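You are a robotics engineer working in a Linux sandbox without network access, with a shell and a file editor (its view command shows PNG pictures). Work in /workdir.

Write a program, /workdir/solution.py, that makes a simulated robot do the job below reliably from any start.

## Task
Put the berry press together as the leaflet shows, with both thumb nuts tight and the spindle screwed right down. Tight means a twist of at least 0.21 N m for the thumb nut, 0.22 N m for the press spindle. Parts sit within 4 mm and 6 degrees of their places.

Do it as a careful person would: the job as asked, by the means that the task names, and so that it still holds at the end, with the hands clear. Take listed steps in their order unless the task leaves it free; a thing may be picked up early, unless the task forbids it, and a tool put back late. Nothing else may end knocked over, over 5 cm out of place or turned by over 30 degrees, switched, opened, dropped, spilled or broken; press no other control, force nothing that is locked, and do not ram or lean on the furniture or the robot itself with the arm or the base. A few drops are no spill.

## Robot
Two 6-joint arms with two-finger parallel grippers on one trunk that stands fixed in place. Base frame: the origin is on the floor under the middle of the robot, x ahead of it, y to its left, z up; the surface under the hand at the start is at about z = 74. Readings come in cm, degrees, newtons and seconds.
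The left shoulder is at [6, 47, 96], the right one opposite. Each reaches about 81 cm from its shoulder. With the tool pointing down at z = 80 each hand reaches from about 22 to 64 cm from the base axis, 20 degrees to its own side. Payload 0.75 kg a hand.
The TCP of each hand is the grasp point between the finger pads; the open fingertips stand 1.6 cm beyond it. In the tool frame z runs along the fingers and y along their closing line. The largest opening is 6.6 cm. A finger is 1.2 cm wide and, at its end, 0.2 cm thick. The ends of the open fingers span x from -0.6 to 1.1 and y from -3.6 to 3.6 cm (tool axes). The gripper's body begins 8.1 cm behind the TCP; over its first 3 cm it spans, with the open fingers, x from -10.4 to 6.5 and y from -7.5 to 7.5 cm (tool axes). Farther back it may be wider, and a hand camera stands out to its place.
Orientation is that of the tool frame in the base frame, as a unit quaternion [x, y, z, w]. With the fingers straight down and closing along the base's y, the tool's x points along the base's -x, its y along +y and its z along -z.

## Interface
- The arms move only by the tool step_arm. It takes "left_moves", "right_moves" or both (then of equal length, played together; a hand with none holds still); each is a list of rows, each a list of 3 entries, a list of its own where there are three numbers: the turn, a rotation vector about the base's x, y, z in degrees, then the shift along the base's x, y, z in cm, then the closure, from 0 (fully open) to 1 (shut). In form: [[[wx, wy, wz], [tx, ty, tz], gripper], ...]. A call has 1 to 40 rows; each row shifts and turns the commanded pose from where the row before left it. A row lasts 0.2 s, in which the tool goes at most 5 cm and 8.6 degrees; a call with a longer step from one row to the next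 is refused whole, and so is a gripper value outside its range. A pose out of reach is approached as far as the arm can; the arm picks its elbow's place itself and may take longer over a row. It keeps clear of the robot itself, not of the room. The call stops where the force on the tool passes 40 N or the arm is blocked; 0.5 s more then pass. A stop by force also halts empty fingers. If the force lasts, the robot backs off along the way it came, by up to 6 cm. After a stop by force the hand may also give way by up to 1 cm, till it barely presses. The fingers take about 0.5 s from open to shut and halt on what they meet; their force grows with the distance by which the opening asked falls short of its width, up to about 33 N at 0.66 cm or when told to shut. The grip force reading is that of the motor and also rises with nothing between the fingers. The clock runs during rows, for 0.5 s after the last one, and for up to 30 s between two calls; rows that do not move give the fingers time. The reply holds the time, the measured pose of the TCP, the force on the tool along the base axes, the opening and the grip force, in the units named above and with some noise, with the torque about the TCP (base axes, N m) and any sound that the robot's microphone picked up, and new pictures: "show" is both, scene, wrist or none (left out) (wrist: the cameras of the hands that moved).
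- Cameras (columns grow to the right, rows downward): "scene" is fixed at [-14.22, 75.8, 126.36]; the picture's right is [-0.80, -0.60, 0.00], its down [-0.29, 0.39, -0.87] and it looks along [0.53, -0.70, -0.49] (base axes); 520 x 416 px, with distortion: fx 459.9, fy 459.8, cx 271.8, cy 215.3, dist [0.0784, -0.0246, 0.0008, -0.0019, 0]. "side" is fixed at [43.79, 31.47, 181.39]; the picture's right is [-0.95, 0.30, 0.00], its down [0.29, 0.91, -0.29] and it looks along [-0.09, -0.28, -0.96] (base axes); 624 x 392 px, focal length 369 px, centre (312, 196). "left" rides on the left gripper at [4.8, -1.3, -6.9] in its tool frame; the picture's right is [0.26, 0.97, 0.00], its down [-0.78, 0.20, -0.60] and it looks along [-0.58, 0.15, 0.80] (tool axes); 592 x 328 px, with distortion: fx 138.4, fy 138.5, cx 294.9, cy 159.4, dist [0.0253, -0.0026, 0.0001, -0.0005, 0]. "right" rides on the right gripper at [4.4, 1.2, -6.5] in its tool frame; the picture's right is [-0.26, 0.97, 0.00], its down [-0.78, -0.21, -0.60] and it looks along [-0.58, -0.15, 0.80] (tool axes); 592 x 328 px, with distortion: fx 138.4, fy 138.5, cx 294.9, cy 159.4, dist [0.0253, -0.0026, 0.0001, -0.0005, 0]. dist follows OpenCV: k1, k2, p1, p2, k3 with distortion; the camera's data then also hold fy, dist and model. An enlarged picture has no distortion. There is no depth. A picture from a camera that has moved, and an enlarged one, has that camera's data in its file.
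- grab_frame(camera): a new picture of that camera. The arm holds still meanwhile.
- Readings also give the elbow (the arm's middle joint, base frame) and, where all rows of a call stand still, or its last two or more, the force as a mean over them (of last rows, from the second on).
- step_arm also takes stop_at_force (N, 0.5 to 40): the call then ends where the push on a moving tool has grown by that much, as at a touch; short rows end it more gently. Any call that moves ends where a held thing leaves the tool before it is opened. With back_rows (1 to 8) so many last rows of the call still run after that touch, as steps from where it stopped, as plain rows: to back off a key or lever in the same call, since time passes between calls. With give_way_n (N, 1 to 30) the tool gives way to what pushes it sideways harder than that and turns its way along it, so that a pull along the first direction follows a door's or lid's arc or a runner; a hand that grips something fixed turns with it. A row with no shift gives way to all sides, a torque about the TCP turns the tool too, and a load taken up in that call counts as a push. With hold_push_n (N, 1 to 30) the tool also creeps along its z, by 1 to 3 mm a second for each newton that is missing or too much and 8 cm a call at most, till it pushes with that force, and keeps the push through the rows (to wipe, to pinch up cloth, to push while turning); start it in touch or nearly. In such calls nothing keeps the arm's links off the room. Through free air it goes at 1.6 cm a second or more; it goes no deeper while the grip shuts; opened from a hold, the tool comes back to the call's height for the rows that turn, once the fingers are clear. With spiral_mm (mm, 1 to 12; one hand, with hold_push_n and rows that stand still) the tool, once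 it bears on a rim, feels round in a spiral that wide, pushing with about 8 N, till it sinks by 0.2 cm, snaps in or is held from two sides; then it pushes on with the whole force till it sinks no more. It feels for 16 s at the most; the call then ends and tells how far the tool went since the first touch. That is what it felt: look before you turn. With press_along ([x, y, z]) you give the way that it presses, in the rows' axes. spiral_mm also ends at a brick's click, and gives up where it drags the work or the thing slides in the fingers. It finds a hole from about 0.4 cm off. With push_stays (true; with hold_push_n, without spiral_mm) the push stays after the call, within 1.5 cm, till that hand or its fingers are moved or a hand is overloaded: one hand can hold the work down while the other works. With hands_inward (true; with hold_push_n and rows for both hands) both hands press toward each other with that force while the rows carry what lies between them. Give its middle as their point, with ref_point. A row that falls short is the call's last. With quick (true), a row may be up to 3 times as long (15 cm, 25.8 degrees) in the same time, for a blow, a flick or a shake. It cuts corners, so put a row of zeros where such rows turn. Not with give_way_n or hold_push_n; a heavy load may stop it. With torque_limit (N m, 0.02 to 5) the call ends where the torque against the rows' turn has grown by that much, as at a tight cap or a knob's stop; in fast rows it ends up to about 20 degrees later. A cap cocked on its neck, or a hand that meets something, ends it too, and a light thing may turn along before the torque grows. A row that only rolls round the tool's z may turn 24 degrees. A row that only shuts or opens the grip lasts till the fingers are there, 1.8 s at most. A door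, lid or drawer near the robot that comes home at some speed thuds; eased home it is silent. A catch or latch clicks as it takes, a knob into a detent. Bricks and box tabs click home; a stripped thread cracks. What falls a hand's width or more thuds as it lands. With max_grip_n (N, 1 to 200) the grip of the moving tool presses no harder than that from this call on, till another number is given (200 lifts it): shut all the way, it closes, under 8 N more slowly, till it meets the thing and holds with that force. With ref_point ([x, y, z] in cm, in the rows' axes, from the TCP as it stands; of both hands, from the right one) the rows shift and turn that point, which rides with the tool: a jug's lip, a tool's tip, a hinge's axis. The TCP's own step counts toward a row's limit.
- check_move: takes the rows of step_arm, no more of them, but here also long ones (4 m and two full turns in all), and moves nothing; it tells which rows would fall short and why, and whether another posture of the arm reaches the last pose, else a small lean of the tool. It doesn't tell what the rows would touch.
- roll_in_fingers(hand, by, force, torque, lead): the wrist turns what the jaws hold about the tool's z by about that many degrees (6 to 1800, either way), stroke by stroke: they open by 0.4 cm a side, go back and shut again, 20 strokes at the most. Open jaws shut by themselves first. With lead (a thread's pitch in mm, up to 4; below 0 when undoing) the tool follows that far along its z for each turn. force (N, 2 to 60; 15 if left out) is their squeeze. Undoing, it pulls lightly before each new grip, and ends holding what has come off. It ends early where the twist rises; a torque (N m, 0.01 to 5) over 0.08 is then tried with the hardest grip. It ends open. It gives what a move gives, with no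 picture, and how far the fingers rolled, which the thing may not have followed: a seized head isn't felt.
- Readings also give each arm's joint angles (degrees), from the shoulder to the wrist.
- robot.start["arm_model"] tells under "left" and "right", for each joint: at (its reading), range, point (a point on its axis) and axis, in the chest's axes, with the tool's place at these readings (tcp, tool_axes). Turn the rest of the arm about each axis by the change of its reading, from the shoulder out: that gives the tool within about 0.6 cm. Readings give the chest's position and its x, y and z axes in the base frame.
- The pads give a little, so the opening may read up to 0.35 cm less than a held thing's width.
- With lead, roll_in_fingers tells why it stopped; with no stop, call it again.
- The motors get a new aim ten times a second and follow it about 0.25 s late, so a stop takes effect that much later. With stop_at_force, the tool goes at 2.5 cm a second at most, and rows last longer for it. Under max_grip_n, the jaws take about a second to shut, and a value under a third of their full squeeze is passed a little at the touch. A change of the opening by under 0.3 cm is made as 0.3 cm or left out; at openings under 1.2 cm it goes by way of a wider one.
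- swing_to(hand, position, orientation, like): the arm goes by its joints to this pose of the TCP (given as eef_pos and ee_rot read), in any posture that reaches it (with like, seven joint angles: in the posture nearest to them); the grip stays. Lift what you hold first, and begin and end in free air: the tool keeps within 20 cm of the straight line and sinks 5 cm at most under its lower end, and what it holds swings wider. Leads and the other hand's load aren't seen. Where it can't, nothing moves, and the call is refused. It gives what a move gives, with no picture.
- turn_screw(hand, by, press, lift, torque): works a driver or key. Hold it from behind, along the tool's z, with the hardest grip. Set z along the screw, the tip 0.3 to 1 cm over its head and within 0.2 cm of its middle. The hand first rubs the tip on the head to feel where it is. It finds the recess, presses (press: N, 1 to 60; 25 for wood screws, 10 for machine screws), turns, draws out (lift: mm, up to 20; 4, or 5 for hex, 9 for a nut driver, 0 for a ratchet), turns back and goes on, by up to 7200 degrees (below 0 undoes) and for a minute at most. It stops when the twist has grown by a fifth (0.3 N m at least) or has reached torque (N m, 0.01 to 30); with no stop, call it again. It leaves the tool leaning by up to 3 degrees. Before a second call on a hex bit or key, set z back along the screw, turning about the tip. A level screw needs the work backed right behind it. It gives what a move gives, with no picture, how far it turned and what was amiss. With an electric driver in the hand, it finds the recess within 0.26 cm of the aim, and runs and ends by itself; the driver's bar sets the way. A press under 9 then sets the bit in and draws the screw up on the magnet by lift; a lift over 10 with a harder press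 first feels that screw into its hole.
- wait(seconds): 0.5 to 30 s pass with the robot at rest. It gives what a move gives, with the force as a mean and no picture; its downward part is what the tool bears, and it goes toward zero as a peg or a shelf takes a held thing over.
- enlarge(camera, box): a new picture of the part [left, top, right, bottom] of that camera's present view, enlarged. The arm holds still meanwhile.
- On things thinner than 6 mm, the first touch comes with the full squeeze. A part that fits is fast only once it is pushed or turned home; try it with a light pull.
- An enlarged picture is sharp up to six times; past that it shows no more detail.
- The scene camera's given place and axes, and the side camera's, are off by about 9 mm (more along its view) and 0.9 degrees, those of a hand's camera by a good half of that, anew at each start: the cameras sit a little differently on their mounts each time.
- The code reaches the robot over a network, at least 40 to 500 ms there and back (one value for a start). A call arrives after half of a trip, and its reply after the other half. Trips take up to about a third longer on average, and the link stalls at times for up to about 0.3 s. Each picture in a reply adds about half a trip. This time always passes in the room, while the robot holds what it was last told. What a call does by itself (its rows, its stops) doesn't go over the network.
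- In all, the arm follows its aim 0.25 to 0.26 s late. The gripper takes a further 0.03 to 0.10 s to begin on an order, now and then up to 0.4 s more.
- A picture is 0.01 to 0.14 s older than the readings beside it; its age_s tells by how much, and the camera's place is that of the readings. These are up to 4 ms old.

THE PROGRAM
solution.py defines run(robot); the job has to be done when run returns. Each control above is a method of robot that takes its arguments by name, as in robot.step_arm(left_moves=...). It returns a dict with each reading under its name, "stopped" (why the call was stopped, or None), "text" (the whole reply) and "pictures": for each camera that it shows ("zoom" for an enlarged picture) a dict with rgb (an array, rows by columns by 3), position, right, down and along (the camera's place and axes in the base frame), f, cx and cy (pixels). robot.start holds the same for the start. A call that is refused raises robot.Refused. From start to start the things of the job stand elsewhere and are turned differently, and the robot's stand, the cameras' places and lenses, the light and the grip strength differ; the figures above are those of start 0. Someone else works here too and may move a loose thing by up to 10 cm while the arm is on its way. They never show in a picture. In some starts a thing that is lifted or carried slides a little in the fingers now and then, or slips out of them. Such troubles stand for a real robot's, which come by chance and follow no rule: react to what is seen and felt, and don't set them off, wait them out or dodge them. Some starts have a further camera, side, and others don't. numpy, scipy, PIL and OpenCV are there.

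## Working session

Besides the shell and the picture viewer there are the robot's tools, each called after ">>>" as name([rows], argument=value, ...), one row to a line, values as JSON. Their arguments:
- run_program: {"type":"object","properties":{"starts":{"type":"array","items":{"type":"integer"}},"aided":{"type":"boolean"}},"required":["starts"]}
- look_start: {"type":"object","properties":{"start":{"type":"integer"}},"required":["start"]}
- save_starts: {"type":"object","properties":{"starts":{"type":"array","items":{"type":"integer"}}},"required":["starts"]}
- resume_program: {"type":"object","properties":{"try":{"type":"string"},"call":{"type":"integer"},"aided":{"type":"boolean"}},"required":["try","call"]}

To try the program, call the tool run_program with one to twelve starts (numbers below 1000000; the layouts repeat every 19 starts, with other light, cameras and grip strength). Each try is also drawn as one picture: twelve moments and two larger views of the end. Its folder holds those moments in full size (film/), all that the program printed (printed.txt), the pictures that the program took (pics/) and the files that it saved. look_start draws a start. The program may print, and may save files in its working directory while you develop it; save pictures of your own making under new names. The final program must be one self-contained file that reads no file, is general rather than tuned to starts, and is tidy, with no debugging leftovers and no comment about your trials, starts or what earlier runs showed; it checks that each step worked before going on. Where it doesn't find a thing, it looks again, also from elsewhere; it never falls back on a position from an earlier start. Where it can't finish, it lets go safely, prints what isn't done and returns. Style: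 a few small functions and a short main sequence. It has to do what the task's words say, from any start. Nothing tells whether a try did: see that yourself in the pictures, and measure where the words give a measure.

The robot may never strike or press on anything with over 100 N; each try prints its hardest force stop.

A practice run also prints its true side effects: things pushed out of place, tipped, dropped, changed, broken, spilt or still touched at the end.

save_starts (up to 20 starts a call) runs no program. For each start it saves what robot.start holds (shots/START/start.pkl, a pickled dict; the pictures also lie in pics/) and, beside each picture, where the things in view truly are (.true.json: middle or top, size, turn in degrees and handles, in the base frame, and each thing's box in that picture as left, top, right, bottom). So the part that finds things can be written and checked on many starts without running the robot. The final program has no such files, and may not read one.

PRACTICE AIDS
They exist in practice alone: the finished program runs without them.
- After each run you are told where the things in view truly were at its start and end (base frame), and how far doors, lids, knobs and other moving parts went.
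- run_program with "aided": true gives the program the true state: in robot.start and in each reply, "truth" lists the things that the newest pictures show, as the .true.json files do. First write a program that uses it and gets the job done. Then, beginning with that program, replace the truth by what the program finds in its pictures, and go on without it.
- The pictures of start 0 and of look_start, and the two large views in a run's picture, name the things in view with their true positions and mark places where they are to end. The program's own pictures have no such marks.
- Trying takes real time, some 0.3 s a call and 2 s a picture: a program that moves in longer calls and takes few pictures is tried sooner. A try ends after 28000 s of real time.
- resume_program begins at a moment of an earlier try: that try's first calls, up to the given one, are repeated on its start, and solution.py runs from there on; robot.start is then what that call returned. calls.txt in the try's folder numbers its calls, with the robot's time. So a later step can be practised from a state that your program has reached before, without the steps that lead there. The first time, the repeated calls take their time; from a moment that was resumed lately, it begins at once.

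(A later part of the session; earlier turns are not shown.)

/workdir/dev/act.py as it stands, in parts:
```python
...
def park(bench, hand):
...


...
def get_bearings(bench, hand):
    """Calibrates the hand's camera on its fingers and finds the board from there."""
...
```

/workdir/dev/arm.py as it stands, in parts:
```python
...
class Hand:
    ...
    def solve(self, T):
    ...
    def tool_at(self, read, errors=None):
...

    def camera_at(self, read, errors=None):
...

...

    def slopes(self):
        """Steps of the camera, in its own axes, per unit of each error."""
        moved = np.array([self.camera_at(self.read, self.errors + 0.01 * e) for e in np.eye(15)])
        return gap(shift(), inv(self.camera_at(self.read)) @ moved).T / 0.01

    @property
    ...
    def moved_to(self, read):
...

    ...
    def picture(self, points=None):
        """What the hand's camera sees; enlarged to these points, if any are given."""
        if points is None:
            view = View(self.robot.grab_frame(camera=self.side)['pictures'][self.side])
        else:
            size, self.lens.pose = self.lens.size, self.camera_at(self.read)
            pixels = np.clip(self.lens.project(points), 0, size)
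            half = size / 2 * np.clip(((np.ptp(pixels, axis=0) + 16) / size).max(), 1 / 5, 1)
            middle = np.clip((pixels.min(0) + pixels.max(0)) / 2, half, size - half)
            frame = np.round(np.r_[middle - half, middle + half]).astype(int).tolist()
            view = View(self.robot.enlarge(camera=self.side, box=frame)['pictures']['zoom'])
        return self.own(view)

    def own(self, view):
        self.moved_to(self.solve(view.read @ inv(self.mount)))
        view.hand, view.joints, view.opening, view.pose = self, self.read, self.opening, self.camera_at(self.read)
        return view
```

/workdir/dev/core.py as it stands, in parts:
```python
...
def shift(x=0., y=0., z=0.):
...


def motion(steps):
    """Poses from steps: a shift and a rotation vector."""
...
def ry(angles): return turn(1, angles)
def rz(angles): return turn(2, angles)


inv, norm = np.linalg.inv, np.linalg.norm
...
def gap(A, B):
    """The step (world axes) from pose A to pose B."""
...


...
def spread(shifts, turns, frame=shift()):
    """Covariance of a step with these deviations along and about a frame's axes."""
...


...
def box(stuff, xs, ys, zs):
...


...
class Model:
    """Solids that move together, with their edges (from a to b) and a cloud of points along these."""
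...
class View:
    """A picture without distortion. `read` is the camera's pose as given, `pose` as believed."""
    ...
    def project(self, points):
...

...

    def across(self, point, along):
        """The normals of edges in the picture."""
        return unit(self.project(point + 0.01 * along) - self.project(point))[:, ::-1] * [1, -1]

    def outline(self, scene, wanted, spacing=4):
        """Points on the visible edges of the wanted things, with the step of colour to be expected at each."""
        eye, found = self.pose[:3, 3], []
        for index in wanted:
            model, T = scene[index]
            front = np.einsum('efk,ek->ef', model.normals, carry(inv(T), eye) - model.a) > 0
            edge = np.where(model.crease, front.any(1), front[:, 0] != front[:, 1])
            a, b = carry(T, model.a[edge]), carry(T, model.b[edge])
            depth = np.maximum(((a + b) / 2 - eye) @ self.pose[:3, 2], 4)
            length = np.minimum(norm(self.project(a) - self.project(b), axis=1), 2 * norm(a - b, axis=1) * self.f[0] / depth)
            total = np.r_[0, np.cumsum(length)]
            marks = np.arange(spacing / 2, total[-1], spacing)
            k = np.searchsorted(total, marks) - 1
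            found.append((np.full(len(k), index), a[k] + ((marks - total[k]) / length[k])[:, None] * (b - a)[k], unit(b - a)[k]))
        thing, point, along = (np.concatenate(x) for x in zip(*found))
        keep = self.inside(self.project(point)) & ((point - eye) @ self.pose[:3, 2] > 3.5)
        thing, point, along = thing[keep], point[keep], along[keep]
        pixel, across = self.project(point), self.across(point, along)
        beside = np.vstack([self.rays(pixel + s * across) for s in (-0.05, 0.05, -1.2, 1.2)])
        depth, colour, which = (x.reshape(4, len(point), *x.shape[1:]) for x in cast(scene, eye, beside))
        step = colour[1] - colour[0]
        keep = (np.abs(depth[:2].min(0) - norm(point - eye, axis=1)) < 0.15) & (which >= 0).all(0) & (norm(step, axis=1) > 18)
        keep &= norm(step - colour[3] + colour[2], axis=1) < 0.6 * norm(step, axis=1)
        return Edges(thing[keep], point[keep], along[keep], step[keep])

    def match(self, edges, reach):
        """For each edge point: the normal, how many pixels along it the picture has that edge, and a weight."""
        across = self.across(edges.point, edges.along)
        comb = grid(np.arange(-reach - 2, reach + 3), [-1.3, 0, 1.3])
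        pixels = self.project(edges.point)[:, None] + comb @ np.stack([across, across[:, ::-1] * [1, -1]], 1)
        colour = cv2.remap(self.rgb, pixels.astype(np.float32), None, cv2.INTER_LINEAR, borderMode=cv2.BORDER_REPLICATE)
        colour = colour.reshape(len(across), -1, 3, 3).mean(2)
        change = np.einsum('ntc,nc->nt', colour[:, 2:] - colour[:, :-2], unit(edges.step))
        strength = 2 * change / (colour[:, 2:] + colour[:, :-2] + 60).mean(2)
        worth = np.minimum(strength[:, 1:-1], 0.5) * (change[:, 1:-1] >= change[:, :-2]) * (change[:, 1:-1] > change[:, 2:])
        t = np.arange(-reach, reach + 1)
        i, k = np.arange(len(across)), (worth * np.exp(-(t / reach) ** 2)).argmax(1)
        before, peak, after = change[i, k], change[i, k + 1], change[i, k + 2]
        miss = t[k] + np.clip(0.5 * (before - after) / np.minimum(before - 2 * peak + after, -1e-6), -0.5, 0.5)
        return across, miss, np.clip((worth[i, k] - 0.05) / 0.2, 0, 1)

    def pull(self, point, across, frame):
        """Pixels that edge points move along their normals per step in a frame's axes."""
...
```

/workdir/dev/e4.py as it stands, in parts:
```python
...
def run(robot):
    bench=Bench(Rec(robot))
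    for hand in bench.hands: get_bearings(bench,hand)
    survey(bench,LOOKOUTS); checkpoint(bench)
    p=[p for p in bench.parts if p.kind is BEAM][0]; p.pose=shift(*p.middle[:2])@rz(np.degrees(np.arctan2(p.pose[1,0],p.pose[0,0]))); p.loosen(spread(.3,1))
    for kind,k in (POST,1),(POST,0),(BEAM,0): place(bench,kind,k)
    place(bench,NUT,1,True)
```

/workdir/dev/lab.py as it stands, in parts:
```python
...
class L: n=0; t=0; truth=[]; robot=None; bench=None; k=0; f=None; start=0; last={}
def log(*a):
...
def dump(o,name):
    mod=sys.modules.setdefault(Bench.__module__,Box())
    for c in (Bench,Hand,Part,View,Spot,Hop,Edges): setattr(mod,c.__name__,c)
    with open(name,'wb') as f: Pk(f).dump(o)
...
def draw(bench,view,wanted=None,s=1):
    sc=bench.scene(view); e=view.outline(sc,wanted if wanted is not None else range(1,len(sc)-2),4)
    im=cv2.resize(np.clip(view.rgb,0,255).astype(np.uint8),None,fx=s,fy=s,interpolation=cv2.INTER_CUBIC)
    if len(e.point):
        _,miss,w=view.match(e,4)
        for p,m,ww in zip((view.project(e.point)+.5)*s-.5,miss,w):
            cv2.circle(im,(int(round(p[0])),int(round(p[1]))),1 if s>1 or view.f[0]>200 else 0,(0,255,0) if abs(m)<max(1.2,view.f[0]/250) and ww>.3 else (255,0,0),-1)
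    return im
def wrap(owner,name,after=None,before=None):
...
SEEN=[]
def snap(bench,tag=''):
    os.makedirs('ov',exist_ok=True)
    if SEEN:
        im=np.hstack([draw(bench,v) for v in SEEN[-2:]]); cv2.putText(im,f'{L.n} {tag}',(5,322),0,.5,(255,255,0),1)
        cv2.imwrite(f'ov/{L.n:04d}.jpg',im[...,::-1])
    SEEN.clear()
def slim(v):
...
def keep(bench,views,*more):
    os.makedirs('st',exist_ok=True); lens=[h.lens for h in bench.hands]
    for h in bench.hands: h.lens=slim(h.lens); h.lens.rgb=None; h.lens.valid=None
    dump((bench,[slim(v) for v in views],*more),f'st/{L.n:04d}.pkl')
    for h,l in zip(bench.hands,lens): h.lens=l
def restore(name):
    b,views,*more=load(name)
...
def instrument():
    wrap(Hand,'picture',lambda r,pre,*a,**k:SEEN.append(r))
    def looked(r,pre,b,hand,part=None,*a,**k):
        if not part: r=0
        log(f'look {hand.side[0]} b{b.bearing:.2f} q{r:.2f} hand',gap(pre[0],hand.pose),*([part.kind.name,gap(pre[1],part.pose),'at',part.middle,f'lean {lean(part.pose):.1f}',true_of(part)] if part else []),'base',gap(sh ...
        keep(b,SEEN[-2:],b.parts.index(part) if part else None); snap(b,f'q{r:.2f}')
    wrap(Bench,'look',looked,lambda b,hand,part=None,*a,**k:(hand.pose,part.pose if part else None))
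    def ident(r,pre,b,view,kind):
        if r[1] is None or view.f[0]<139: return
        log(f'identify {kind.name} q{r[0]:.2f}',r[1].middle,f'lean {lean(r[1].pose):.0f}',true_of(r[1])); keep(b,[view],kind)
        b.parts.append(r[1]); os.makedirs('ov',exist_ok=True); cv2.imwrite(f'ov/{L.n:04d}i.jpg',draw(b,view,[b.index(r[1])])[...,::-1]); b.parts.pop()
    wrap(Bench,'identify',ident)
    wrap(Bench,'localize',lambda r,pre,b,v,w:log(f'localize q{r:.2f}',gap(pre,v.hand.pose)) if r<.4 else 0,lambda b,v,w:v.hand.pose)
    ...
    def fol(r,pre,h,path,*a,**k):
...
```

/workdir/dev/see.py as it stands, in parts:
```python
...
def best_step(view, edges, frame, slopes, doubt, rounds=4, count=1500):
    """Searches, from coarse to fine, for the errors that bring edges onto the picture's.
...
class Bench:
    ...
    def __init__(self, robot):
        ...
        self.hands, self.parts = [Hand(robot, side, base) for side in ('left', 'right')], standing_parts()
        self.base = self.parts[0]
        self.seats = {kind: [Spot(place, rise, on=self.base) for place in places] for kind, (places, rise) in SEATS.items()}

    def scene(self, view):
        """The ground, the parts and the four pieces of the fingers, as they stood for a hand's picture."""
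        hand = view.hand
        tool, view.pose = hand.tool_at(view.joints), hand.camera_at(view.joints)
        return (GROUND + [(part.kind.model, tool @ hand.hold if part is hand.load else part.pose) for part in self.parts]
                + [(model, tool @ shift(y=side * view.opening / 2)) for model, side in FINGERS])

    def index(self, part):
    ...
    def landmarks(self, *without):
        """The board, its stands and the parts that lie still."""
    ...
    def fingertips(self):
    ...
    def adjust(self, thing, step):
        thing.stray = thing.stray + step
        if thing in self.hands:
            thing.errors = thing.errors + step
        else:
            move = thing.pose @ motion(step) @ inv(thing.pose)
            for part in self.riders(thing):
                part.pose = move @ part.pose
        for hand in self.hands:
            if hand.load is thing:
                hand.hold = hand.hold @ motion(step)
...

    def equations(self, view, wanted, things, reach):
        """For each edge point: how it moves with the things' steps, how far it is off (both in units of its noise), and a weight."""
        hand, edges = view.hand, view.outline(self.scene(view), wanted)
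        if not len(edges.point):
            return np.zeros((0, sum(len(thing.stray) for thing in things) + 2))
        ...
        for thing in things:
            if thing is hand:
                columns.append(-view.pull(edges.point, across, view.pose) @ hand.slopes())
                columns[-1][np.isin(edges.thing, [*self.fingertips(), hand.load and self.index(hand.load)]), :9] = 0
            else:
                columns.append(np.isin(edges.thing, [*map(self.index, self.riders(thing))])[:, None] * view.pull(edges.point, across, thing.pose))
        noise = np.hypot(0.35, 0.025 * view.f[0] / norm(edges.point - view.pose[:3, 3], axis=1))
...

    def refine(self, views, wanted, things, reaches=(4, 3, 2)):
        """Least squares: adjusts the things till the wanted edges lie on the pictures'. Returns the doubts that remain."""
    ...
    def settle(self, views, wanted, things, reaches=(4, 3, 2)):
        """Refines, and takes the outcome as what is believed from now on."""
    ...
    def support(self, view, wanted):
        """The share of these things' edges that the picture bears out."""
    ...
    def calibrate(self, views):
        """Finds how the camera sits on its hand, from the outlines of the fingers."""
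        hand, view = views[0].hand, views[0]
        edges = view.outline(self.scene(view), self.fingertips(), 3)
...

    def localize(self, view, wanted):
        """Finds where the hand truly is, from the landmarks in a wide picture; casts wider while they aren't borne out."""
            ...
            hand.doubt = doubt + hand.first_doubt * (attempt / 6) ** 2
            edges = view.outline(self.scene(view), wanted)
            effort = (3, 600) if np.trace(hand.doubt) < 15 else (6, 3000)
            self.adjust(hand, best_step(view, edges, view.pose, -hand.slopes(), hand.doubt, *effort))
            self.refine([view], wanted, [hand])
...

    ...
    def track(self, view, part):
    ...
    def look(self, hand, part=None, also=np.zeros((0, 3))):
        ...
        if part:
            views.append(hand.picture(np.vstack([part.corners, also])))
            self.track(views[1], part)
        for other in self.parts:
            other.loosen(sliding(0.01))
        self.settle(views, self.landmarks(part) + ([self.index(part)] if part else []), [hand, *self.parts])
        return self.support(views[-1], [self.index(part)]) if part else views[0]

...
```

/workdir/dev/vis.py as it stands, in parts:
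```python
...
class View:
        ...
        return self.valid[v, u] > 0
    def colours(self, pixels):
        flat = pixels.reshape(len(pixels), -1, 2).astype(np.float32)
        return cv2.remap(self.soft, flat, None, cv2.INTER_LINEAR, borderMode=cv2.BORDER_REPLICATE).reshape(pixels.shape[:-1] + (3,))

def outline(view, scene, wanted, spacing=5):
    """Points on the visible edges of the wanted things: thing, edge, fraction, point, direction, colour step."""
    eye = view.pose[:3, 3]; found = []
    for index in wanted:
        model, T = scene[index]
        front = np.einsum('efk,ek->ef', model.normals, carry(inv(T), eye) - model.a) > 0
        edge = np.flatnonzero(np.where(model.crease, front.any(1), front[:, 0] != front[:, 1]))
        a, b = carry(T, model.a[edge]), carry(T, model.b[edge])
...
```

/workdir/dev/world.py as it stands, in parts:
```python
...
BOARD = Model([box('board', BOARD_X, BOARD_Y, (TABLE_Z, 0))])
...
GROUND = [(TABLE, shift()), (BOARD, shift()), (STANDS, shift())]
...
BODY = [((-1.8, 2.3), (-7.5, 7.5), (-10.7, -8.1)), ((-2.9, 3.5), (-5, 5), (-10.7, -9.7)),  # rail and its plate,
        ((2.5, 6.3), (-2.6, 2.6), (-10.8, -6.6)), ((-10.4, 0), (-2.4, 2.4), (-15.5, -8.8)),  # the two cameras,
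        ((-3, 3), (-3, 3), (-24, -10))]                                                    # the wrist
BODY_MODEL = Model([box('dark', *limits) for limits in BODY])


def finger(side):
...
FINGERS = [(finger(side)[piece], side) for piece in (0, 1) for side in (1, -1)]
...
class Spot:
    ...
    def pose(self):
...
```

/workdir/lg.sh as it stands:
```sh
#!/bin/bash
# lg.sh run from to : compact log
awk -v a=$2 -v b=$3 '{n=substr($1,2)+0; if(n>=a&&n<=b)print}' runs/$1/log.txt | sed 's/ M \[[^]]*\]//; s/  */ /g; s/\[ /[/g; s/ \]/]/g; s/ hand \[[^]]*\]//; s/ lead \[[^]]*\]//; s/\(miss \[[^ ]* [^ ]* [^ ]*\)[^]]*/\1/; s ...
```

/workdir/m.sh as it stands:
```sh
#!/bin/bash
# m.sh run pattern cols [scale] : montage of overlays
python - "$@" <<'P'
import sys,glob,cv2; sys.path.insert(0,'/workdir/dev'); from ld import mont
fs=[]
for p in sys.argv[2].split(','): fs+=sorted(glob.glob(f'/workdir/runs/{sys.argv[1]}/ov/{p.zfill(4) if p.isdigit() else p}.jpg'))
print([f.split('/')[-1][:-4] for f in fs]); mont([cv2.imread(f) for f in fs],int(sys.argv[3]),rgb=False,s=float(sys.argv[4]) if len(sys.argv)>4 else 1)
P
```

```bash
cd /workdir; cp -r dev /tmp/dev_a; python - <<'E'
import re
def sub(f,a,b):
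    s=open('dev/'+f).read(); assert s.count(a)==1,(f,a,s.count(a)); open('dev/'+f,'w').write(s.replace(a,b))
sub('core.py','''        step = colour[1] - colour[0]
        keep = (np.abs(depth[:2].min(0) - norm(point - eye, axis=1)) < 0.15) & (which >= 0).all(0) & (norm(step, axis=1) > 18)
''','''        distance = norm(point - eye, axis=1)
        behind = self.colours(pixel + np.array([-6, 6, -6, 6])[:, None, None] * across) if len(point) else colour
        colour = np.where(((which <= 0) & (depth > distance + 12))[..., None], behind, colour)
        step = colour[1] - colour[0]
        keep = (np.abs(depth[:2].min(0) - distance) < 0.15) & (norm(step, axis=1) > 18)
''')
sub('core.py','''        colour = cv2.remap(self.rgb, pixels.astype(np.float32), None, cv2.INTER_LINEAR, borderMode=cv2.BORDER_REPLICATE)
        colour = colour.reshape(len(across), -1, 3, 3).mean(2)
''','''        colour = self.colours(pixels).reshape(len(across), -1, 3, 3).mean(2)
''')
sub('core.py','''    def across(self, point, along):''','''    def colours(self, pixels):
        return cv2.remap(self.rgb, pixels.astype(np.float32), None, cv2.INTER_LINEAR, borderMode=cv2.BORDER_REPLICATE)

    def frame(self, points, most):
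        """The box to enlarge, by `most` times at the most, so that it holds these points."""
        pixels = np.clip(self.project(points), 0, self.size)
        half = self.size / 2 * np.clip(((np.ptp(pixels, axis=0) + 16) / self.size).max(), 1 / most, 1)
        middle = np.clip((pixels.min(0) + pixels.max(0)) / 2, half, self.size - half)
        return np.round(np.r_[middle - half, middle + half]).astype(int).tolist()

    def across(self, point, along):''')
sub('core.py','''"""Points on the visible edges of the wanted things, with the step of colour to be expected at each."""''','''"""Points on the visible edges of the wanted things, with the step of colour to be expected at each.

        Where nothing known lies close behind an edge, that side's colour is taken from the picture."""''')
sub('arm.py','''            size, self.lens.pose = self.lens.size, self.camera_at(self.read)
            pixels = np.clip(self.lens.project(points), 0, size)
            half = size / 2 * np.clip(((np.ptp(pixels, axis=0) + 16) / size).max(), 1 / 5, 1)
            middle = np.clip((pixels.min(0) + pixels.max(0)) / 2, half, size - half)
            frame = np.round(np.r_[middle - half, middle + half]).astype(int).tolist()
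            view = View(self.robot.enlarge(camera=self.side, box=frame)['pictures']['zoom'])
        return self.own(view)

    def own(self, view):
        self.moved_to(self.solve(view.read @ inv(self.mount)))
        view.hand, view.joints, view.opening, view.pose = self, self.read, self.opening, self.camera_at(self.read)
        return view
''','''            self.lens.pose = self.camera_at(self.read)
            view = View(self.robot.enlarge(camera=self.side, box=self.lens.frame(points, 5))['pictures']['zoom'])
        self.moved_to(self.solve(view.read @ inv(self.mount)))
        view.source, view.joints, view.opening, view.pose = self, self.read, self.opening, self.camera_at(self.read)
        return view

    def limbs(self):
        """The arm's bulk, as models with their poses."""
        q = self.read + self.errors[:6]
        upper = self.base @ shift(*self.shoulder + self.errors[6:9]) @ rz(q[0]) @ ry(q[1])
        return [(LIMB, upper), (LIMB, upper @ shift(z=self.lengths[0]) @ ry(q[2])), (BODY_MODEL, self.pose)]


class Eye:
    """The fixed camera."""

    def __init__(self, robot, base):
        self.robot, self.lens = robot, View(robot.start['pictures']['scene'])
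        self.pose, self.doubt, self.stray = base @ self.lens.read, spread(1.2, 1.2), np.zeros(6)

    def picture(self, points):
        self.lens.pose = self.pose
        view = View(self.robot.enlarge(camera='scene', box=self.lens.frame(points, 6))['pictures']['zoom'])
        view.source, view.pose = self, self.pose
        return view
''')
sub('arm.py','''    def slopes(self):
        """Steps of the camera, in its own axes, per unit of each error."""
        moved = np.array([self.camera_at(self.read, self.errors + 0.01 * e) for e in np.eye(15)])
        return gap(shift(), inv(self.camera_at(self.read)) @ moved).T / 0.01
''','''    def slopes(self, pose_at):
        """Steps of the tool or the camera, in its own axes, per unit of each error."""
        moved = np.array([pose_at(self.read, self.errors + 0.01 * e) for e in np.eye(15)])
        return gap(shift(), inv(pose_at(self.read)) @ moved).T / 0.01
''')
sub('world.py','''BODY_MODEL = Model([box('dark', *limits) for limits in BODY])
''','''BODY_MODEL = Model([box('dark', *limits) for limits in BODY])
LIMB = Model([box('dark', (-5, 5), (-4, 4), (-5, 33))])
''')
sub('see.py','''        self.base = self.parts[0]
''','''        self.base, self.eye = self.parts[0], Eye(robot, base)
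''')
sub('see.py','''        """The ground, the parts and the four pieces of the fingers, as they stood for a hand's picture."""
        hand = view.hand
        tool, view.pose = hand.tool_at(view.joints), hand.camera_at(view.joints)
        return (GROUND + [(part.kind.model, tool @ hand.hold if part is hand.load else part.pose) for part in self.parts]
                + [(model, tool @ shift(y=side * view.opening / 2)) for model, side in FINGERS])
''','''        """The ground, the parts and what the picture can show of the robot, as they stood for it."""
        def fingers(tool, opening):
            return [(model, tool @ shift(y=side * opening / 2)) for model, side in FINGERS]

        if view.source is self.eye:
            view.pose = self.eye.pose
            return GROUND + [(part.kind.model, part.pose) for part in self.parts] + [
                piece for hand in self.hands for piece in fingers(hand.pose, hand.opening) + hand.limbs()]
        hand = view.source
        tool, view.pose = hand.tool_at(view.joints), hand.camera_at(view.joints)
        return GROUND + [(part.kind.model, tool @ hand.hold if part is hand.load else part.pose) for part in self.parts] + fingers(tool, view.opening)
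''')
sub('see.py','''        if thing in self.hands:
            thing.errors = thing.errors + step
''','''        if thing in self.hands:
            thing.errors = thing.errors + step
        elif thing is self.eye:
            thing.pose = thing.pose @ motion(step)
''')
sub('see.py','''        hand, edges = view.hand, view.outline(self.scene(view), wanted)
''','''        edges = view.outline(self.scene(view), wanted)
''')
sub('see.py','''            if thing is hand:
                columns.append(-view.pull(edges.point, across, view.pose) @ hand.slopes())
                columns[-1][np.isin(edges.thing, [*self.fingertips(), hand.load and self.index(hand.load)]), :9] = 0
            else:
''','''            if thing in self.hands:
                carried = np.isin(edges.thing, [*self.fingertips(), thing.load and self.index(thing.load)])[:, None]
                columns.append(carried * view.pull(edges.point, across, thing.pose) @ thing.slopes(thing.tool_at)
                               - (thing is view.source) * view.pull(edges.point, across, view.pose) @ thing.slopes(thing.camera_at))
            elif thing is self.eye:
                columns.append(-view.pull(edges.point, across, view.pose) * (thing is view.source))
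            else:
''')
s=open('dev/see.py').read().replace('view.hand','view.source').replace('views[0].hand','views[0].source').replace('-hand.slopes()','-hand.slopes(hand.camera_at)'); open('dev/see.py','w').write(s)
s=open('dev/lab.py').read().replace('v.hand','v.source').replace('(Bench,Hand,','(Bench,Eye,Hand,'); open('dev/lab.py','w').write(s)
sub('see.py','''            views.append(hand.picture(np.vstack([part.corners, also])))
            self.track(views[1], part)
''','''            views += [camera.picture(np.vstack([part.corners, also])) for camera in (hand, self.eye)]
            self.track(views[1], part)
''')
sub('see.py','''[hand, *self.parts])
        return self.support(views[-1], [self.index(part)]) if part else views[0]''','''[hand, self.eye, *self.parts])
        return self.support(views[1], [self.index(part)]) if part else views[0]''')
sub('see.py','''    def localize(self, view, wanted):''','''    def set_eye(self):
        """Finds the fixed camera's pose."""
        view, wanted = self.eye.picture(BOARD.corners), self.landmarks()
        self.adjust(self.eye, best_step(view, view.outline(self.scene(view), wanted), view.pose, -np.eye(6), self.eye.doubt, 6))
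        self.refine([view], wanted, [self.eye])
        views = [view] + [self.eye.picture(points) for points in (self.base.corners, np.vstack([part.corners for part in self.parts[1:11]]))]
        self.settle(views, wanted, [self.eye, *self.parts], (5, 3, 2, 2))
        return self.support(views[1], [self.index(self.base)])

    def localize(self, view, wanted):''')
sub('lab.py','''        im=np.hstack([draw(bench,v) for v in SEEN[-2:]]);''','''        im=np.hstack([cv2.resize(x,(x.shape[1]*328//x.shape[0],328),interpolation=cv2.INTER_AREA) for x in (draw(bench,v) for v in SEEN[-3:])]);''')
sub('lab.py','''range(1,len(sc)-2),4)''','''range(1,len(GROUND)+len(bench.parts)+2),4)''')
sub('lab.py','''    os.makedirs('st',exist_ok=True); lens=[h.lens for h in bench.hands]
    for h in bench.hands: h.lens=slim(h.lens); h.lens.rgb=None; h.lens.valid=None
    dump((bench,[slim(v) for v in views],*more),f'st/{L.n:04d}.pkl')
    for h,l in zip(bench.hands,lens): h.lens=l
''','''    os.makedirs('st',exist_ok=True)
    for h in (*bench.hands,bench.eye): h.lens.rgb=None; h.lens.valid=None
    dump((bench,[slim(v) for v in views],*more),f'st/{L.n:04d}.pkl')
''')
sub('lab.py','''    wrap(Hand,'picture',lambda r,pre,*a,**k:SEEN.append(r))
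''','''    for c in Hand,Eye: wrap(c,'picture',lambda r,pre,*a,**k:SEEN.append(r))
    wrap(Bench,'set_eye',lambda r,pre,b:(log(f'eye q{r:.2f}',gap(pre,b.eye.pose),gap(shift(),b.base.pose)),keep(b,SEEN[-3:]),snap(b)),lambda b:b.eye.pose)
''')
sub('lab.py','keep(b,SEEN[-2:],b.parts','keep(b,SEEN[-3:],b.parts')
sub('e4.py','''    for hand in bench.hands: get_bearings(bench,hand)
''','''    for hand in bench.hands: get_bearings(bench,hand)
    for hand in bench.hands: park(bench,hand)
    bench.set_eye()
''')
E
./build.sh core.py world.py arm.py plan.py see.py act.py lab.py e4.py && python solution.py; cd dev; python offl2.py 16 15 9
```

```text
16 (45, -13)  stave: R1.4/30>30e33 | R1.4/22>22e65 | L1.4/0>0e55 R1.4/30>30e74 | R2.5/60>60e35 | L1.4/0>0e55 R1.4/22>22e86 | L1.4/0>0e55 R1.4/38>38e98 | L1.4/0>0e55 R1.4/22>22e87 | L1.4/0>0e55 R1.4/15>15e76 |  hoop: R1.4/0>0e75 |  ram: R2.4/0>0e58 |  post: L2.4/30>30e50 | L2.4/22>22e54 R2.4/0>0e76 |  beam: R3.2/15>15e71 |  nut: R2.8/15>15e50 | R2.8/0>0e70 |  spindle: NONE[0. 0.] | 9s
15 (40, -8)  stave: NONE[3. 3.] | L1.4/30>30e44 | NONE[4. 0.] | L1.4/0>0e79 R1.4/30>30e91 | L1.4/0>0e91 R2.5/60>60e50 | L1.4/15>15e34 | L1.4/0>0e79 R1.4/30>30e92 | NONE[-3. -3.] |  hoop: R1.4/0>0e73 |  ram: R2.4/0>0e58 |  post: L2.4/22>22e67 | L2.4/0>0e49 R2.4/0>0e79 |  beam: L3.2/22>22e36 |  nut: R2.8/15>15e47 | R2.8/15>15e64 |  spindle: NONE[0. 0.] | 10s
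9 (45, -13)  stave: R1.4/30>30e33 | R1.4/22>22e65 | L1.4/0>0e55 R1.4/30>30e74 | R2.5/60>60e35 | L1.4/0>0e55 R1.4/22>22e86 | L1.4/0>0e55 R1.4/38>38e98 | L1.4/0>0e55 R1.4/22>22e87 | L1.4/0>0e55 R1.4/15>15e76 |  hoop: R1.4/0>0e75 |  ram: R2.4/0>0e58 |  post: L2.4/30>30e50 | L2.4/22>22e54 R2.4/0>0e76 |  beam: L3.2/0>0e44 R3.2/0>0e55 |  nut: R2.8/3>52e39 | R2.8/0>0e70 |  spindle: NONE[0. 0.] | 12s
```

```bash
cd /workdir/dev; python offl.py | sed 's/  */ /g; s/\[ /[/g; s/ \]/]/g'; cd ..; ./lg.sh 016_start16 0 30 | grep -E 'ident'
```

```text
0 (45, 7) hoop [-4.5 -20.5 0.8] y-90 t0; ram [-4.8 -34.6 4.7] y-151 t0; beam [-17. 33.2 1.] y-112 t0; nut [-18.5 -22.8 0.8] y-111 t0; nut [-13.9 -30.9 0.8] y178 t0; spindle [9. -27.5 1.1] y-4 t90
1 (45, 2) hoop [-4.5 -20.5 0.8] y-90 t0; ram [-7.8 -32.8 4.7] y46 t0; beam [-14.8 2.3 1.] y-93 t0; nut [-20. -14.4 0.1] y88 t53; nut [-20.4 -32.8 -0.2] y-88 t22; spindle [1.2 -31.6 1.1] y161 t90
2 (50, -8) hoop [-4.5 -20.5 0.8] y-90 t0; ram [-9.2 -41. 4.3] y-100 t23; beam [-16.9 19.7 1.] y-81 t0; nut [-20.1 -18.4 -0.1] y-56 t24; nut [-11.9 -31.9 0.8] y164 t0; spindle [7.2 -30.2 1.1] y89 t90
3 (40, -8) hoop [-4.5 -20.5 0.8] y-90 t0; ram [-7.6 -32.2 4.7] y7 t0; beam [-17.3 18.2 1.] y81 t0; nut [-16.4 -13.7 0.8] y96 t0; nut [-17.7 -32.4 0.8] y-139 t0; spindle [10.2 -28.7 1.1] y-113 t90
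4 (40, 2) hoop [-4.5 -20.5 0.8] y-90 t0; ram [-6. -34.8 4.7] y-143 t0; beam [-17.4 23.9 1.] y100 t0; nut [-20.3 -17.2 0.1] y-91 t90; nut [-18.9 -32.3 0.8] y-13 t0; spindle [5. -33. 3.7] y-90 t0
5 (40, 2) hoop [-4.5 -20.5 0.8] y-90 t0; ram [-11.4 -38.7 4.7] y64 t0; beam [-12.4 29.7 1.] y95 t0; nut [-20.6 -19.1 0.1] y81 t90; nut [-12.6 -29.4 0.8] y-18 t0; spindle [0.6 -28.9 1.1] y36 t90
6 (55, -3) hoop [-10.4 -41.2 0.5] y82 t9; ram [-18.2 -4.1 4.7] y176 t0; beam [-18. 33.7 1.] y105 t0; nut [-20.1 -17.5 -0.2] y155 t25; nut [-9.4 -28.9 0.8] y-95 t0; spindle [5. -33. 3.7] y-90 t0
7 (45, 7) hoop [-4.5 -20.5 0.8] y-90 t0; ram [-17.7 -41. 4.3] y-119 t24; beam [-10.2 40. 0.7] y172 t18; nut [-16.1 -15.5 0.8] y-132 t0; nut [-12.7 -29.9 0.8] y45 t0; spindle [6.7 -30.7 1.1] y-147 t90
8 (40, 2) hoop [-6.7 -21.3 0.8] y176 t0; ram [-15.6 -41. 4.3] y-169 t23; beam [-15. 25. 1.] y-90 t0; nut [-20. -30. 0.1] y54 t50; nut [-4.4 -34.6 0.8] y156 t0; spindle [5. -33. 3.7] y-90 t0
9 (45, -13) hoop [-4.5 -20.5 0.8] y-90 t0; ram [8.4 -37.8 4.7] y125 t0; beam [-6.5 41.3 -0.2] y4 t0; nut [-20. -16.1 0.1] y92 t56; nut [-15.5 -30. 0.8] y-90 t0; spindle [2.7 -30.7 1.1] y150 t90
10 (45, 7) hoop [-3.9 -18. 0.8] y92 t0; ram [-5.2 -42.2 4.1] y-94 t14; beam [-15.4 36.1 1.] y104 t0; nut [-16.7 -11.9 0.8] y99 t0; nut [-18.4 -28.6 0.8] y-54 t0; spindle [2.5 -31.3 1.1] y153 t90
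11 (45, 2) hoop [-4.5 -20.5 0.8] y-90 t0; ram [-1.4 -41.8 4.1] y76 t15; beam [-7.8 40.1 0.5] y180 t32; nut [-18.7 -27.3 0.8] y-100 t0; nut [-13.1 -33. 0.8] y-141 t0; spindle [5. -33. 3.7] y-90 t0
12 (45, -3) hoop [-4.5 -20.5 0.8] y-90 t0; ram [-16.5 -37.4 4.7] y-95 t0; beam [-15.2 19.9 1.] y-96 t0; nut [-20.1 -22.7 -0.2] y-162 t24; nut [-5. -29.1 0.8] y-104 t0; spindle [5. -33. 3.7] y-90 t0
13 (45, -3) hoop [-4.5 -20.5 0.8] y-90 t0; ram [-3.2 -35.1 4.7] y83 t0; beam [-16.6 16.6 1.] y-73 t0; nut [-18.2 -30.3 0.8] y119 t0; nut [-12.9 -33.7 0.8] y31 t0; spindle [10.4 -31.1 1.1] y-46 t90
14 (55, 2) hoop [-4.5 -20.5 0.8] y-90 t0; ram [-6.9 -35.8 4.7] y150 t0; beam [-18.3 13.2 1.] y-84 t0; nut [-20.3 -21.8 -0.2] y-93 t23; nut [-18.4 -32.5 0.8] y-132 t0; spindle [10.7 -29.4 1.4] y122 t112
15 (40, -8) hoop [-4.5 -20.5 0.8] y-90 t0; ram [-3.9 -37.2 4.7] y-173 t0; beam [-16.1 30.3 1.] y113 t0; nut [-18.3 -20.6 0.8] y-172 t0; nut [-16.7 -34.5 0.8] y-112 t0; spindle [11.5 -33.6 1.1] y-145 t90
16 (45, -13) hoop [-4.5 -20.5 0.8] y-90 t0; ram [-4. -33. 4.7] y-90 t0; beam [-13.3 23.3 1.] y-90 t0; nut [-17. -18.7 0.8] y-74 t0; nut [-15.8 -28.5 0.8] y101 t0; spindle [13.2 -30.4 0.2] y153 t99
17 (55, 2) hoop [-4.5 -20.5 0.8] y-90 t0; ram [-13.1 -41.1 4.3] y-27 t21; beam [-21.4 15.6 0.4] y92 t90; nut [-20.1 -20.5 0.] y-136 t52; nut [-16.1 -30.7 0.8] y-99 t0; spindle [5. -33. 3.7] y-90 t0
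18 (45, -8) hoop [-4.5 -20.5 0.8] y-90 t0; ram [-18.6 -36.5 4.7] y178 t0; beam [-21.8 29.9 0.4] y-87 t90; nut [-20.1 -24.4 -0.1] y59 t25; nut [-11.8 -34.3 0.8] y30 t0; spindle [1.8 -31.6 1.1] y169 t90
[18] identify beam q.96 [-13.32 23.29 1.04] lean 0 true-est [.02 .01 -.04] tilt 0 yaw -90.0
[22] identify hoop q.70 [-4.49 -20.57 .85] lean 0 true-est [-.01 .07 -.05] tilt 0 yaw -90.0
[23] identify ram q.82 [-3.98 -33.1 4.73] lean 0 true-est [-.02 .1 -.03] tilt 0 yaw -90.0
[24] identify nut q.85 [-16.97 -18.77 .9] lean 0 true-est [-.03 .07 -.1] tilt 0 yaw -74.0
[25] identify nut q.88 [-15.78 -28.57 .87] lean 1 true-est [-.02 .07 -.07] tilt 0 yaw 101.0
[28] identify spindle q.59 [13.28 -30.5 .12] lean 100 true-est [-.08 .1 .08] tilt 99 yaw 153.0
```

>>> run_program(starts=[3,15], aided=true)

```text
start 3: the program ran to its end; ended at 381 s after 216 calls; force stops 0; side effects: press beam is still touched; picture: runs/019_start3/film.png
truly, at the start (base frame, cm): oak stave middle [32.5, 9.0, 79.3], turned -90.0 degrees; oak stave middle [32.5, 14.5, 79.3], turned -90.0 degrees; oak stave middle [32.5, 20.0, 79.3], turned -90.0 degrees; oak stave middle [32.5, 25.5, 79.3], turned -90.0 degrees; oak stave middle [39.5, 9.0, 79.3], turned -90.0 degrees; oak stave middle [39.5, 14.5, 79.3], turned -90.0 degrees; oak stave middle [39.5, 20.0, 79.3], turned -90.0 degrees; oak stave middle [39.5, 25.5, 79.3], turned -90.0 degrees; basket hoop middle [35.5, -28.5, 76.0], turned -90.0 degrees; press ram middle [32.4, -40.2, 79.9], turned 7.0 degrees; press beam middle [22.7, 10.2, 76.2], turned 81.0 degrees; hollow post middle [47.5, 12.0, 80.7], turned -90.0 degrees; hollow post middle [47.5, 20.0, 80.7], turned -90.0 degrees; thumb nut middle [23.6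, -21.7, 76.0], turned 96.0 degrees; thumb nut middle [22.3, -40.4, 76.0], turned -139.0 degrees; press spindle middle [50.2, -36.7, 76.3], turned -113.0 degrees
truly, at the end (base frame, cm): oak stave middle [32.5, 9.0, 79.3], turned -90.0 degrees; oak stave middle [32.5, 14.5, 79.3], turned -90.0 degrees; oak stave middle [32.5, 20.0, 79.3], turned -90.0 degrees; oak stave middle [32.5, 25.5, 79.3], turned -90.0 degrees; oak stave middle [39.5, 9.0, 79.3], turned -90.0 degrees; oak stave middle [39.5, 14.5, 79.3], turned -90.0 degrees; oak stave middle [39.5, 20.0, 79.3], turned -90.0 degrees; oak stave middle [39.5, 25.5, 79.3], turned -90.0 degrees; basket hoop middle [35.5, -28.5, 76.0], turned -90.0 degrees; press ram middle [32.4, -40.2, 79.9], turned 7.0 degrees; press beam middle [39.9, -8.1, 91.2], turned 90.0 degrees; hollow post middle [39.9, -16.6, 82.7], turned -129.0 degrees; hollow post middle [40.0, 0.7, 82.7], turned -82.0 degrees; thumb nut middle [23.6, -21.7, 76.0], turned 96.0 degrees; thumb nut middle [22.3, -40.4, 76.0], turned -139.0 degrees; press spindle middle [50.2, -36.7, 76.3], turned -113.0 degrees

start 15: the program ran to its end; ended at 398 s after 232 calls; force stops 0; side effects: press nut1 is still touched; picture: runs/019_start15/film.png
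truly, at the start (base frame, cm): oak stave middle [32.5, 9.0, 79.3], turned -90.0 degrees; oak stave middle [32.5, 14.5, 79.3], turned -90.0 degrees; oak stave middle [32.5, 20.0, 79.3], turned -90.0 degrees; oak stave middle [32.5, 25.5, 79.3], turned -90.0 degrees; oak stave middle [39.5, 9.0, 79.3], turned -90.0 degrees; oak stave middle [39.5, 14.5, 79.3], turned -90.0 degrees; oak stave middle [39.5, 20.0, 79.3], turned -90.0 degrees; oak stave middle [39.5, 25.5, 79.3], turned -90.0 degrees; basket hoop middle [35.5, -28.5, 76.0], turned -90.0 degrees; press ram middle [36.1, -45.2, 79.9], turned -173.0 degrees; press beam middle [23.9, 22.3, 76.2], turned 113.0 degrees; hollow post middle [47.5, 12.0, 80.7], turned -90.0 degrees; hollow post middle [47.5, 20.0, 80.7], turned -90.0 degrees; thumb nut middle [21.7, -28.6, 76.0], turned -172.0 degrees; thumb nut middle [23.3, -42.5, 76.0], turned -112.0 degrees; press spindle middle [51.5, -41.6, 76.3], turned -145.0 degrees
truly, at the end (base frame, cm): oak stave middle [32.5, 9.0, 79.3], turned -90.0 degrees; oak stave middle [32.5, 14.5, 79.3], turned -90.0 degrees; oak stave middle [32.5, 20.0, 79.3], turned -90.0 degrees; oak stave middle [32.5, 25.5, 79.3], turned -90.0 degrees; oak stave middle [39.5, 9.0, 79.3], turned -90.0 degrees; oak stave middle [39.5, 14.5, 79.3], turned -90.0 degrees; oak stave middle [39.5, 20.0, 79.3], turned -90.0 degrees; oak stave middle [39.5, 25.5, 79.3], turned -90.0 degrees; basket hoop middle [35.5, -28.5, 76.0], turned -90.0 degrees; press ram middle [36.1, -45.2, 79.9], turned -173.0 degrees; press beam middle [40.0, -7.9, 89.2], turned 90.0 degrees; hollow post middle [40.0, -16.5, 82.7], turned -172.0 degrees; hollow post middle [39.9, 0.7, 82.7], turned -174.0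 degrees; thumb nut middle [21.9, -28.3, 78.1], turned -172.0 degrees; thumb nut middle [23.3, -42.5, 76.0], turned -112.0 degrees; press spindle middle [51.4, -41.7, 76.3], turned -146.0 degrees
```

```bash
cd /workdir; ./lg.sh 019_start3 0 400 | grep -E 'eye|look|LOWER|PLAN|CHECK' | sed 's/ base .*//; s/\(post\|beam\) \[[^]]*\] at/\1/' | cut -c1-120 | tail -62; ./m.sh 019_start3 '19,66,216' 1 0.8
```

```text
[7] look l b.57 q.00
[14] look r b.55 q.00
[19] eye q.68 [-.91 .04 .62 .35 -.66 .17] [.07 . -. . -. .09]
[21] look l b.59 q.00
[25] look r b.59 q.00
[31] look r b.68 q.00
[32] CHECKPOINT
[32] PLAN post [7.6 19.97 5.5] left 2.4 tilt 7>8 to [-10. 6. .01] [-64. 54. 58. 1. 62. -4.]
[37] look l b.71 q.92 post [7.57 20.01 5.53] lean .0 true-est [-.07 -.01 -.03] tilt 0 yaw -90.0
[42] look l b.71 q.92 post [7.57 20.01 5.52] lean .1 true-est [-.07 -.01 -.02] tilt 0 yaw -90.0
[49] look l b.63 q.75 post [-9.83 5.78 10.82] lean 1.1 true-est [.03 .02 -.12] tilt 1 yaw -85.0
[53] look l b.62 q.77 post [-9.99 5.9 6.76] lean .2 true-est [-.01 . -.06] tilt 0 yaw -85.0
[58] look l b.62 q.86 post [-9.8 5.58 5.58] lean 2.1 true-est [. .02 -.08] tilt 2 yaw -83.0
[59] LOWERED True
[65] look l b.65 q.95 post [-9.92 5.73 5.54] lean .0 true-est [.02 -.03 -.04] tilt 0 yaw -83.0
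[65] PLAN post [-9.92 5.73 5.54] right 2.4 tilt 0>0 to [.07 -8.62 1.95] [42. 40. 79. -1. 60. 14.]
[70] look r b.65 q.96 post [-9.91 5.72 5.54] lean .0 true-est [.01 -.02 -.04] tilt 0 yaw -83.0
[75] look r b.66 q.95 post [-9.91 5.72 5.54] lean .0 true-est [.01 -.02 -.04] tilt 0 yaw -83.0
[82] look r b.66 q.79 post [.53 -8.46 27.43] lean 1.5 true-est [-.03 .06 -.03] tilt 2 yaw -128.0
[86] look r b.66 q.81 post [-.07 -8.81 22.8] lean .6 true-est [-.13 .11 -.1] tilt 1 yaw -129.0
[91] look r b.66 q.77 post [.08 -8.72 20.84] lean .3 true-est [-.08 .12 -.04] tilt 0 yaw -129.0
[99] LOWERED True
[105] look r b.63 q.91 post [-.01 -8.68 7.53] lean .1 true-est [-.09 .08 -.03] tilt 0 yaw -129.0
[105] CHECKPOINT
[105] PLAN post [7.54 28.04 5.5] left 2.4 tilt 23>23 to [.05 8.54 1.95] [-53. 49. 65. -4. 45. 9.]
[110] look l b.60 q.93 post [7.57 28.03 5.54] lean .1 true-est [-.07 -.03 -.04] tilt 0 yaw -90.0
[115] look l b.62 q.94 post [7.57 28.03 5.54] lean .1 true-est [-.07 -.03 -.04] tilt 0 yaw -90.0
[122] look l b.67 q.80 post [.36 8.25 25.84] lean .6 true-est [-.06 -.05 -.14] tilt 0 yaw -83.0
[126] look l b.69 q.82 post [-. 8.55 23.59] lean .2 true-est [. -.05 -.09] tilt 1 yaw -83.0
[131] look l b.71 q.86 post [-.04 8.7 20.66] lean .7 true-est [-.06 -. -.16] tilt 1 yaw -82.0
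[140] LOWERED True
[146] look l b.69 q.90 post [.01 8.69 7.56] lean .1 true-est [-.01 .01 -.06] tilt 0 yaw -82.0
[146] CHECKPOINT
[146] PLAN beam [-17.35 18.19 1.03] left 3.2 tilt 15>15 to [-16. 3. .] [-67. 51. 79. -9. 39. 30.]
[150] look l b.51 q.82 beam [-17.31 18.16 .95] lean .3 true-est [.01 .04 .05] tilt 0 yaw 81.0
[155] look l b.53 q.84 beam [-17.31 18.15 .95] lean .3 true-est [.01 .05 .05] tilt 0 yaw 81.0
[162] look l b.64 q.80 beam [-16.19 3.27 5.19] lean 1.2 true-est [-.01 .03 .01] tilt 1 yaw 89.0
[166] look l b.56 q.79 beam [-15.97 2.91 2.42] lean .4 true-est [-.03 .09 -.02] tilt 1 yaw 90.0
[171] look l b.56 q.90 beam [-15.76 2.63 .99] lean .3 true-est [-.04 .07 .01] tilt 1 yaw 90.0
[172] LOWERED True
[178] look l b.65 q.87 beam [-15.66 2.54 1.04] lean .9 true-est [.06 -.04 -.04] tilt 0 yaw 90.0
[178] PLAN beam [-15.66 2.54 1.04] right 3.2 tilt 1>0 to [.03 . 12.95] [50. 48. 55. -1. 77. -39.]
[183] look r b.71 q.97 beam [-15.64 2.52 1.02] lean .5 true-est [.04 -.02 -.02] tilt 0 yaw 90.0
[188] look r b.74 q.96 beam [-15.64 2.51 1.02] lean .4 true-est [.04 -.01 -.02] tilt 0 yaw 90.0
[195] look r b.77 q.88 beam [.42 .15 21.76] lean .9 true-est [-.02 .05 -.06] tilt 0 yaw 90.0
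[199] look r b.69 q.80 beam [.1 -.04 18.94] lean .5 true-est [-.1 .04 -.04] tilt 1 yaw 90.0
[204] look r b.69 q.87 beam [-.05 .17 17.45] lean 1.2 true-est [-.05 .03 -.05] tilt 2 yaw 90.0
[209] look r b.77 q.89 beam [.1 .09 19.07] lean .8 true-est [-.1 .01 -.07] tilt 1 yaw 90.0
[214] look r b.77 q.90 beam [-.05 -.11 16.4] lean .6 true-est [-.05 .01 -.1] tilt 1 yaw 90.0
[216] LOWERED False
['0019']
```

```bash
cd /workdir; ./lg.sh 019_start15 0 400 | grep -E 'eye|look|LOWER|PLAN|CHECK' | sed 's/ base .*//; s/\(post\|beam\|nut\) \[[^]]*\] at/\1/' | cut -c1-120 | tail -50; ls runs/019_start3/ov | tr '\n' ' '
```

```text
[26] look r b.58 q.00
[31] look r b.68 q.00
[33] CHECKPOINT
[33] PLAN post [7.59 19.96 5.5] left 2.4 tilt 8>8 to [-10. 6. .] [-64. 53. 59. . 60. 2.]
[38] look l b.75 q.94 post [7.59 19.97 5.5] lean .2 true-est [-.09 .03 -.] tilt 0 yaw -90.0
[43] look l b.76 q.89 post [7.59 19.97 5.5] lean .2 true-est [-.09 .03 -.] tilt 0 yaw -90.0
[50] look l b.65 q.75 post [-9.69 5.84 11.15] lean 1.2 true-est [-.01 .06 -.05] tilt 1 yaw -126.0
[54] look l b.63 q.78 post [-10.14 6.03 6.78] lean .1 true-est [.04 -.03 -.08] tilt 0 yaw -126.0
[59] look l b.61 q.84 post [-9.88 5.6 5.59] lean 1.2 true-est [-.02 -. -.09] tilt 1 yaw -127.0
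[60] LOWERED True
[66] look l b.65 q.94 post [-9.88 5.68 5.55] lean .1 true-est [-.02 .02 -.05] tilt 0 yaw -127.0
[66] PLAN post [-9.88 5.68 5.55] right 2.4 tilt 0>0 to [.04 -8.64 1.95] [43. 40. 79. -4. 60. 13.]
[71] look r b.62 q.96 post [-9.88 5.66 5.53] lean .0 true-est [-.02 .04 -.03] tilt 0 yaw -127.0
[76] look r b.68 q.95 post [-9.88 5.66 5.53] lean .0 true-est [-.02 .04 -.03] tilt 0 yaw -127.0
[83] look r b.57 q.79 post [.54 -8.2 27.62] lean 1.4 true-est [-.04 .1 -.12] tilt 1 yaw -172.0
[88] look r b.60 q.79 post [-.03 -8.76 22.95] lean .5 true-est [-.07 .06 -.05] tilt 0 yaw -172.0
[94] look r b.59 q.77 post [.11 -8.59 20.58] lean .3 true-est [-.01 .09 -.08] tilt 0 yaw -172.0
[102] LOWERED True
[108] look r b.60 q.95 post [.02 -8.59 7.55] lean .1 true-est [-.02 .09 -.05] tilt 0 yaw -172.0
[108] CHECKPOINT
[108] PLAN post [7.56 28.03 5.5] left 2.4 tilt 23>23 to [.05 8.55 1.95] [-53. 48. 67. -4. 42. 15.]
[113] look l b.82 q.90 post [7.58 27.99 5.52] lean .2 true-est [-.08 .01 -.02] tilt 0 yaw -90.0
[118] look l b.82 q.90 post [7.58 27.99 5.52] lean .2 true-est [-.08 .01 -.02] tilt 0 yaw -90.0
[125] look l b.65 q.74 post [.33 8.54 28.23] lean 1.8 true-est [.07 -.04 -.13] tilt 2 yaw -176.0
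[130] look l b.68 q.74 post [.04 8.57 23.08] lean .1 true-est [.06 .03 -.18] tilt 0 yaw -176.0
[135] look l b.70 q.80 post [-.04 8.66 20.62] lean .4 true-est [.04 -.06 -.12] tilt 1 yaw -176.0
[144] LOWERED True
[150] look l b.65 q.93 post [-.04 8.66 7.56] lean .2 true-est [-.06 .04 -.06] tilt 0 yaw -174.0
[150] CHECKPOINT
[150] PLAN beam [-15.3 28.23 1.2] left 3.2 tilt 1>0 to [-16. 9. .01] [-69. 54. 70. -. 56. 27.]
[154] look l b.54 q.62 beam [-15.48 28.65 1.19] lean 3.1 true-est [-.62 1.65 -.19] tilt 0 yaw 113.0
[160] look l b.58 q.74 beam [-15.47 28.61 1.15] lean 3.0 true-est [-.63 1.69 -.15] tilt 0 yaw 113.0
[167] look l b.64 q.75 beam [-15.96 8.98 5.14] lean 1.2 true-est [.06 2.02 .06] tilt 2 yaw 90.0
[171] look l b.62 q.77 beam [-15.78 8.79 2.52] lean 1.1 true-est [.08 2.01 -.02] tilt 1 yaw 90.0
[176] look l b.55 q.78 beam [-15.81 8.45 1.01] lean .3 true-est [.01 1.95 -.01] tilt 0 yaw 90.0
[177] LOWERED True
[183] look l b.65 q.78 beam [-15.77 9.01 1.05] lean 1.2 true-est [.07 1.29 -.05] tilt 0 yaw 90.0
[183] PLAN beam [-15.77 9.01 1.05] right 3.2 tilt 1>0 to [.01 -.03 12.95] [51. 49. 54. -5. 77. -40.]
[188] look r b.72 q.94 beam [-15.75 10.28 1.02] lean .8 true-est [.05 .02 -.02] tilt 0 yaw 90.0
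[193] look r b.75 q.96 beam [-15.75 10.29 1.02] lean .6 true-est [.05 .01 -.02] tilt 0 yaw 90.0
[200] look r b.72 q.74 beam [.22 .5 22.46] lean .7 true-est [-.02 . -.16] tilt 1 yaw 90.0
[204] look r b.68 q.85 beam [. .01 19.] lean .7 true-est [-. -.01 -.1] tilt 1 yaw 90.0
[209] look r b.76 q.86 beam [-. -.02 16.09] lean .7 true-est [. .02 -.09] tilt 1 yaw 90.0
[214] LOWERED True
[220] look r b.69 q.86 beam [.06 .02 14.04] lean .1 true-est [-.06 .08 -.04] tilt 0 yaw 90.0
[220] CHECKPOINT
[220] PLAN nut [-18.37 -20.76 .82] right 2.84 tilt 16>15 to [.01 -8.68 14.95] [39. 43. 61. 5. 87. 38.]
[224] look r b.62 q.85 nut [-18.24 -20.71 .88] lean 2.4 true-est [-.06 .11 -.08] tilt 0 yaw -172.0
[229] look r b.68 q.86 nut [-18.24 -20.71 .87] lean 2.2 true-est [-.06 .11 -.07] tilt 0 yaw -172.0
[232] CHECKPOINT
0007.jpg 0014.jpg 0019.jpg 0021.jpg 0022i.jpg 0025.jpg 0026i.jpg 0027i.jpg 0028i.jpg 0029i.jpg 0031.jpg 0032i.jpg 0037.jpg 0042.jpg 0049.jpg 0053.jpg 0058.jpg 0065.jpg 0070.jpg 0075.jpg 0082.jpg 0086.jpg 0091.jpg 0105.jpg 0110.jpg 0115.jpg 0122.jpg 0126.jpg 0131.jpg 0146.jpg 0150.jpg 0155.jpg 0162.jpg 0166.jpg 0171.jpg 0178.jpg 0183.jpg 0188.jpg 0195.jpg 0199.jpg 0204.jpg 0209.jpg 0214.jpg 
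```

```bash
cd /workdir; ./m.sh 019_start3 '19,86,126,199' 1 0.9;  ./lg.sh 019_start3 209 216
```

```text
['0019', '0086', '0126', '0199']
[209] look r b.77 q.89 beam [.02 .07 .02 -. -. -.04] at [.1 .09 19.07] lean .8 true-est [-.1 .01 -.07] tilt 1 yaw 90.0 base [.01 -.03 .03]
[210] f 6 miss [-.02 -.07 .29] F [1. 1. .6] foot [-.03 -.11 16.23]
[211] f 2 miss [.01 -.12 -.28] F [5.1 6. -1.8] foot [-.01 -.23 15.35]
[214] look r b.77 q.90 beam [-.02 .12 .05 -.03 -.23 .01] at [-.05 -.11 16.4] lean .6 true-est [-.05 .01 -.1] tilt 1 yaw 90.0 base [. -.02 .05]
[215] f 2 miss [.02 -.07 .39] F [5.8 6.7 8.2] foot [-.01 -.17 14.99]
[216] f 2 miss [.02 -.08 .8] F [5.7 5.8 11.8] foot [. -.16 14.99]
[216] LOWERED False
```

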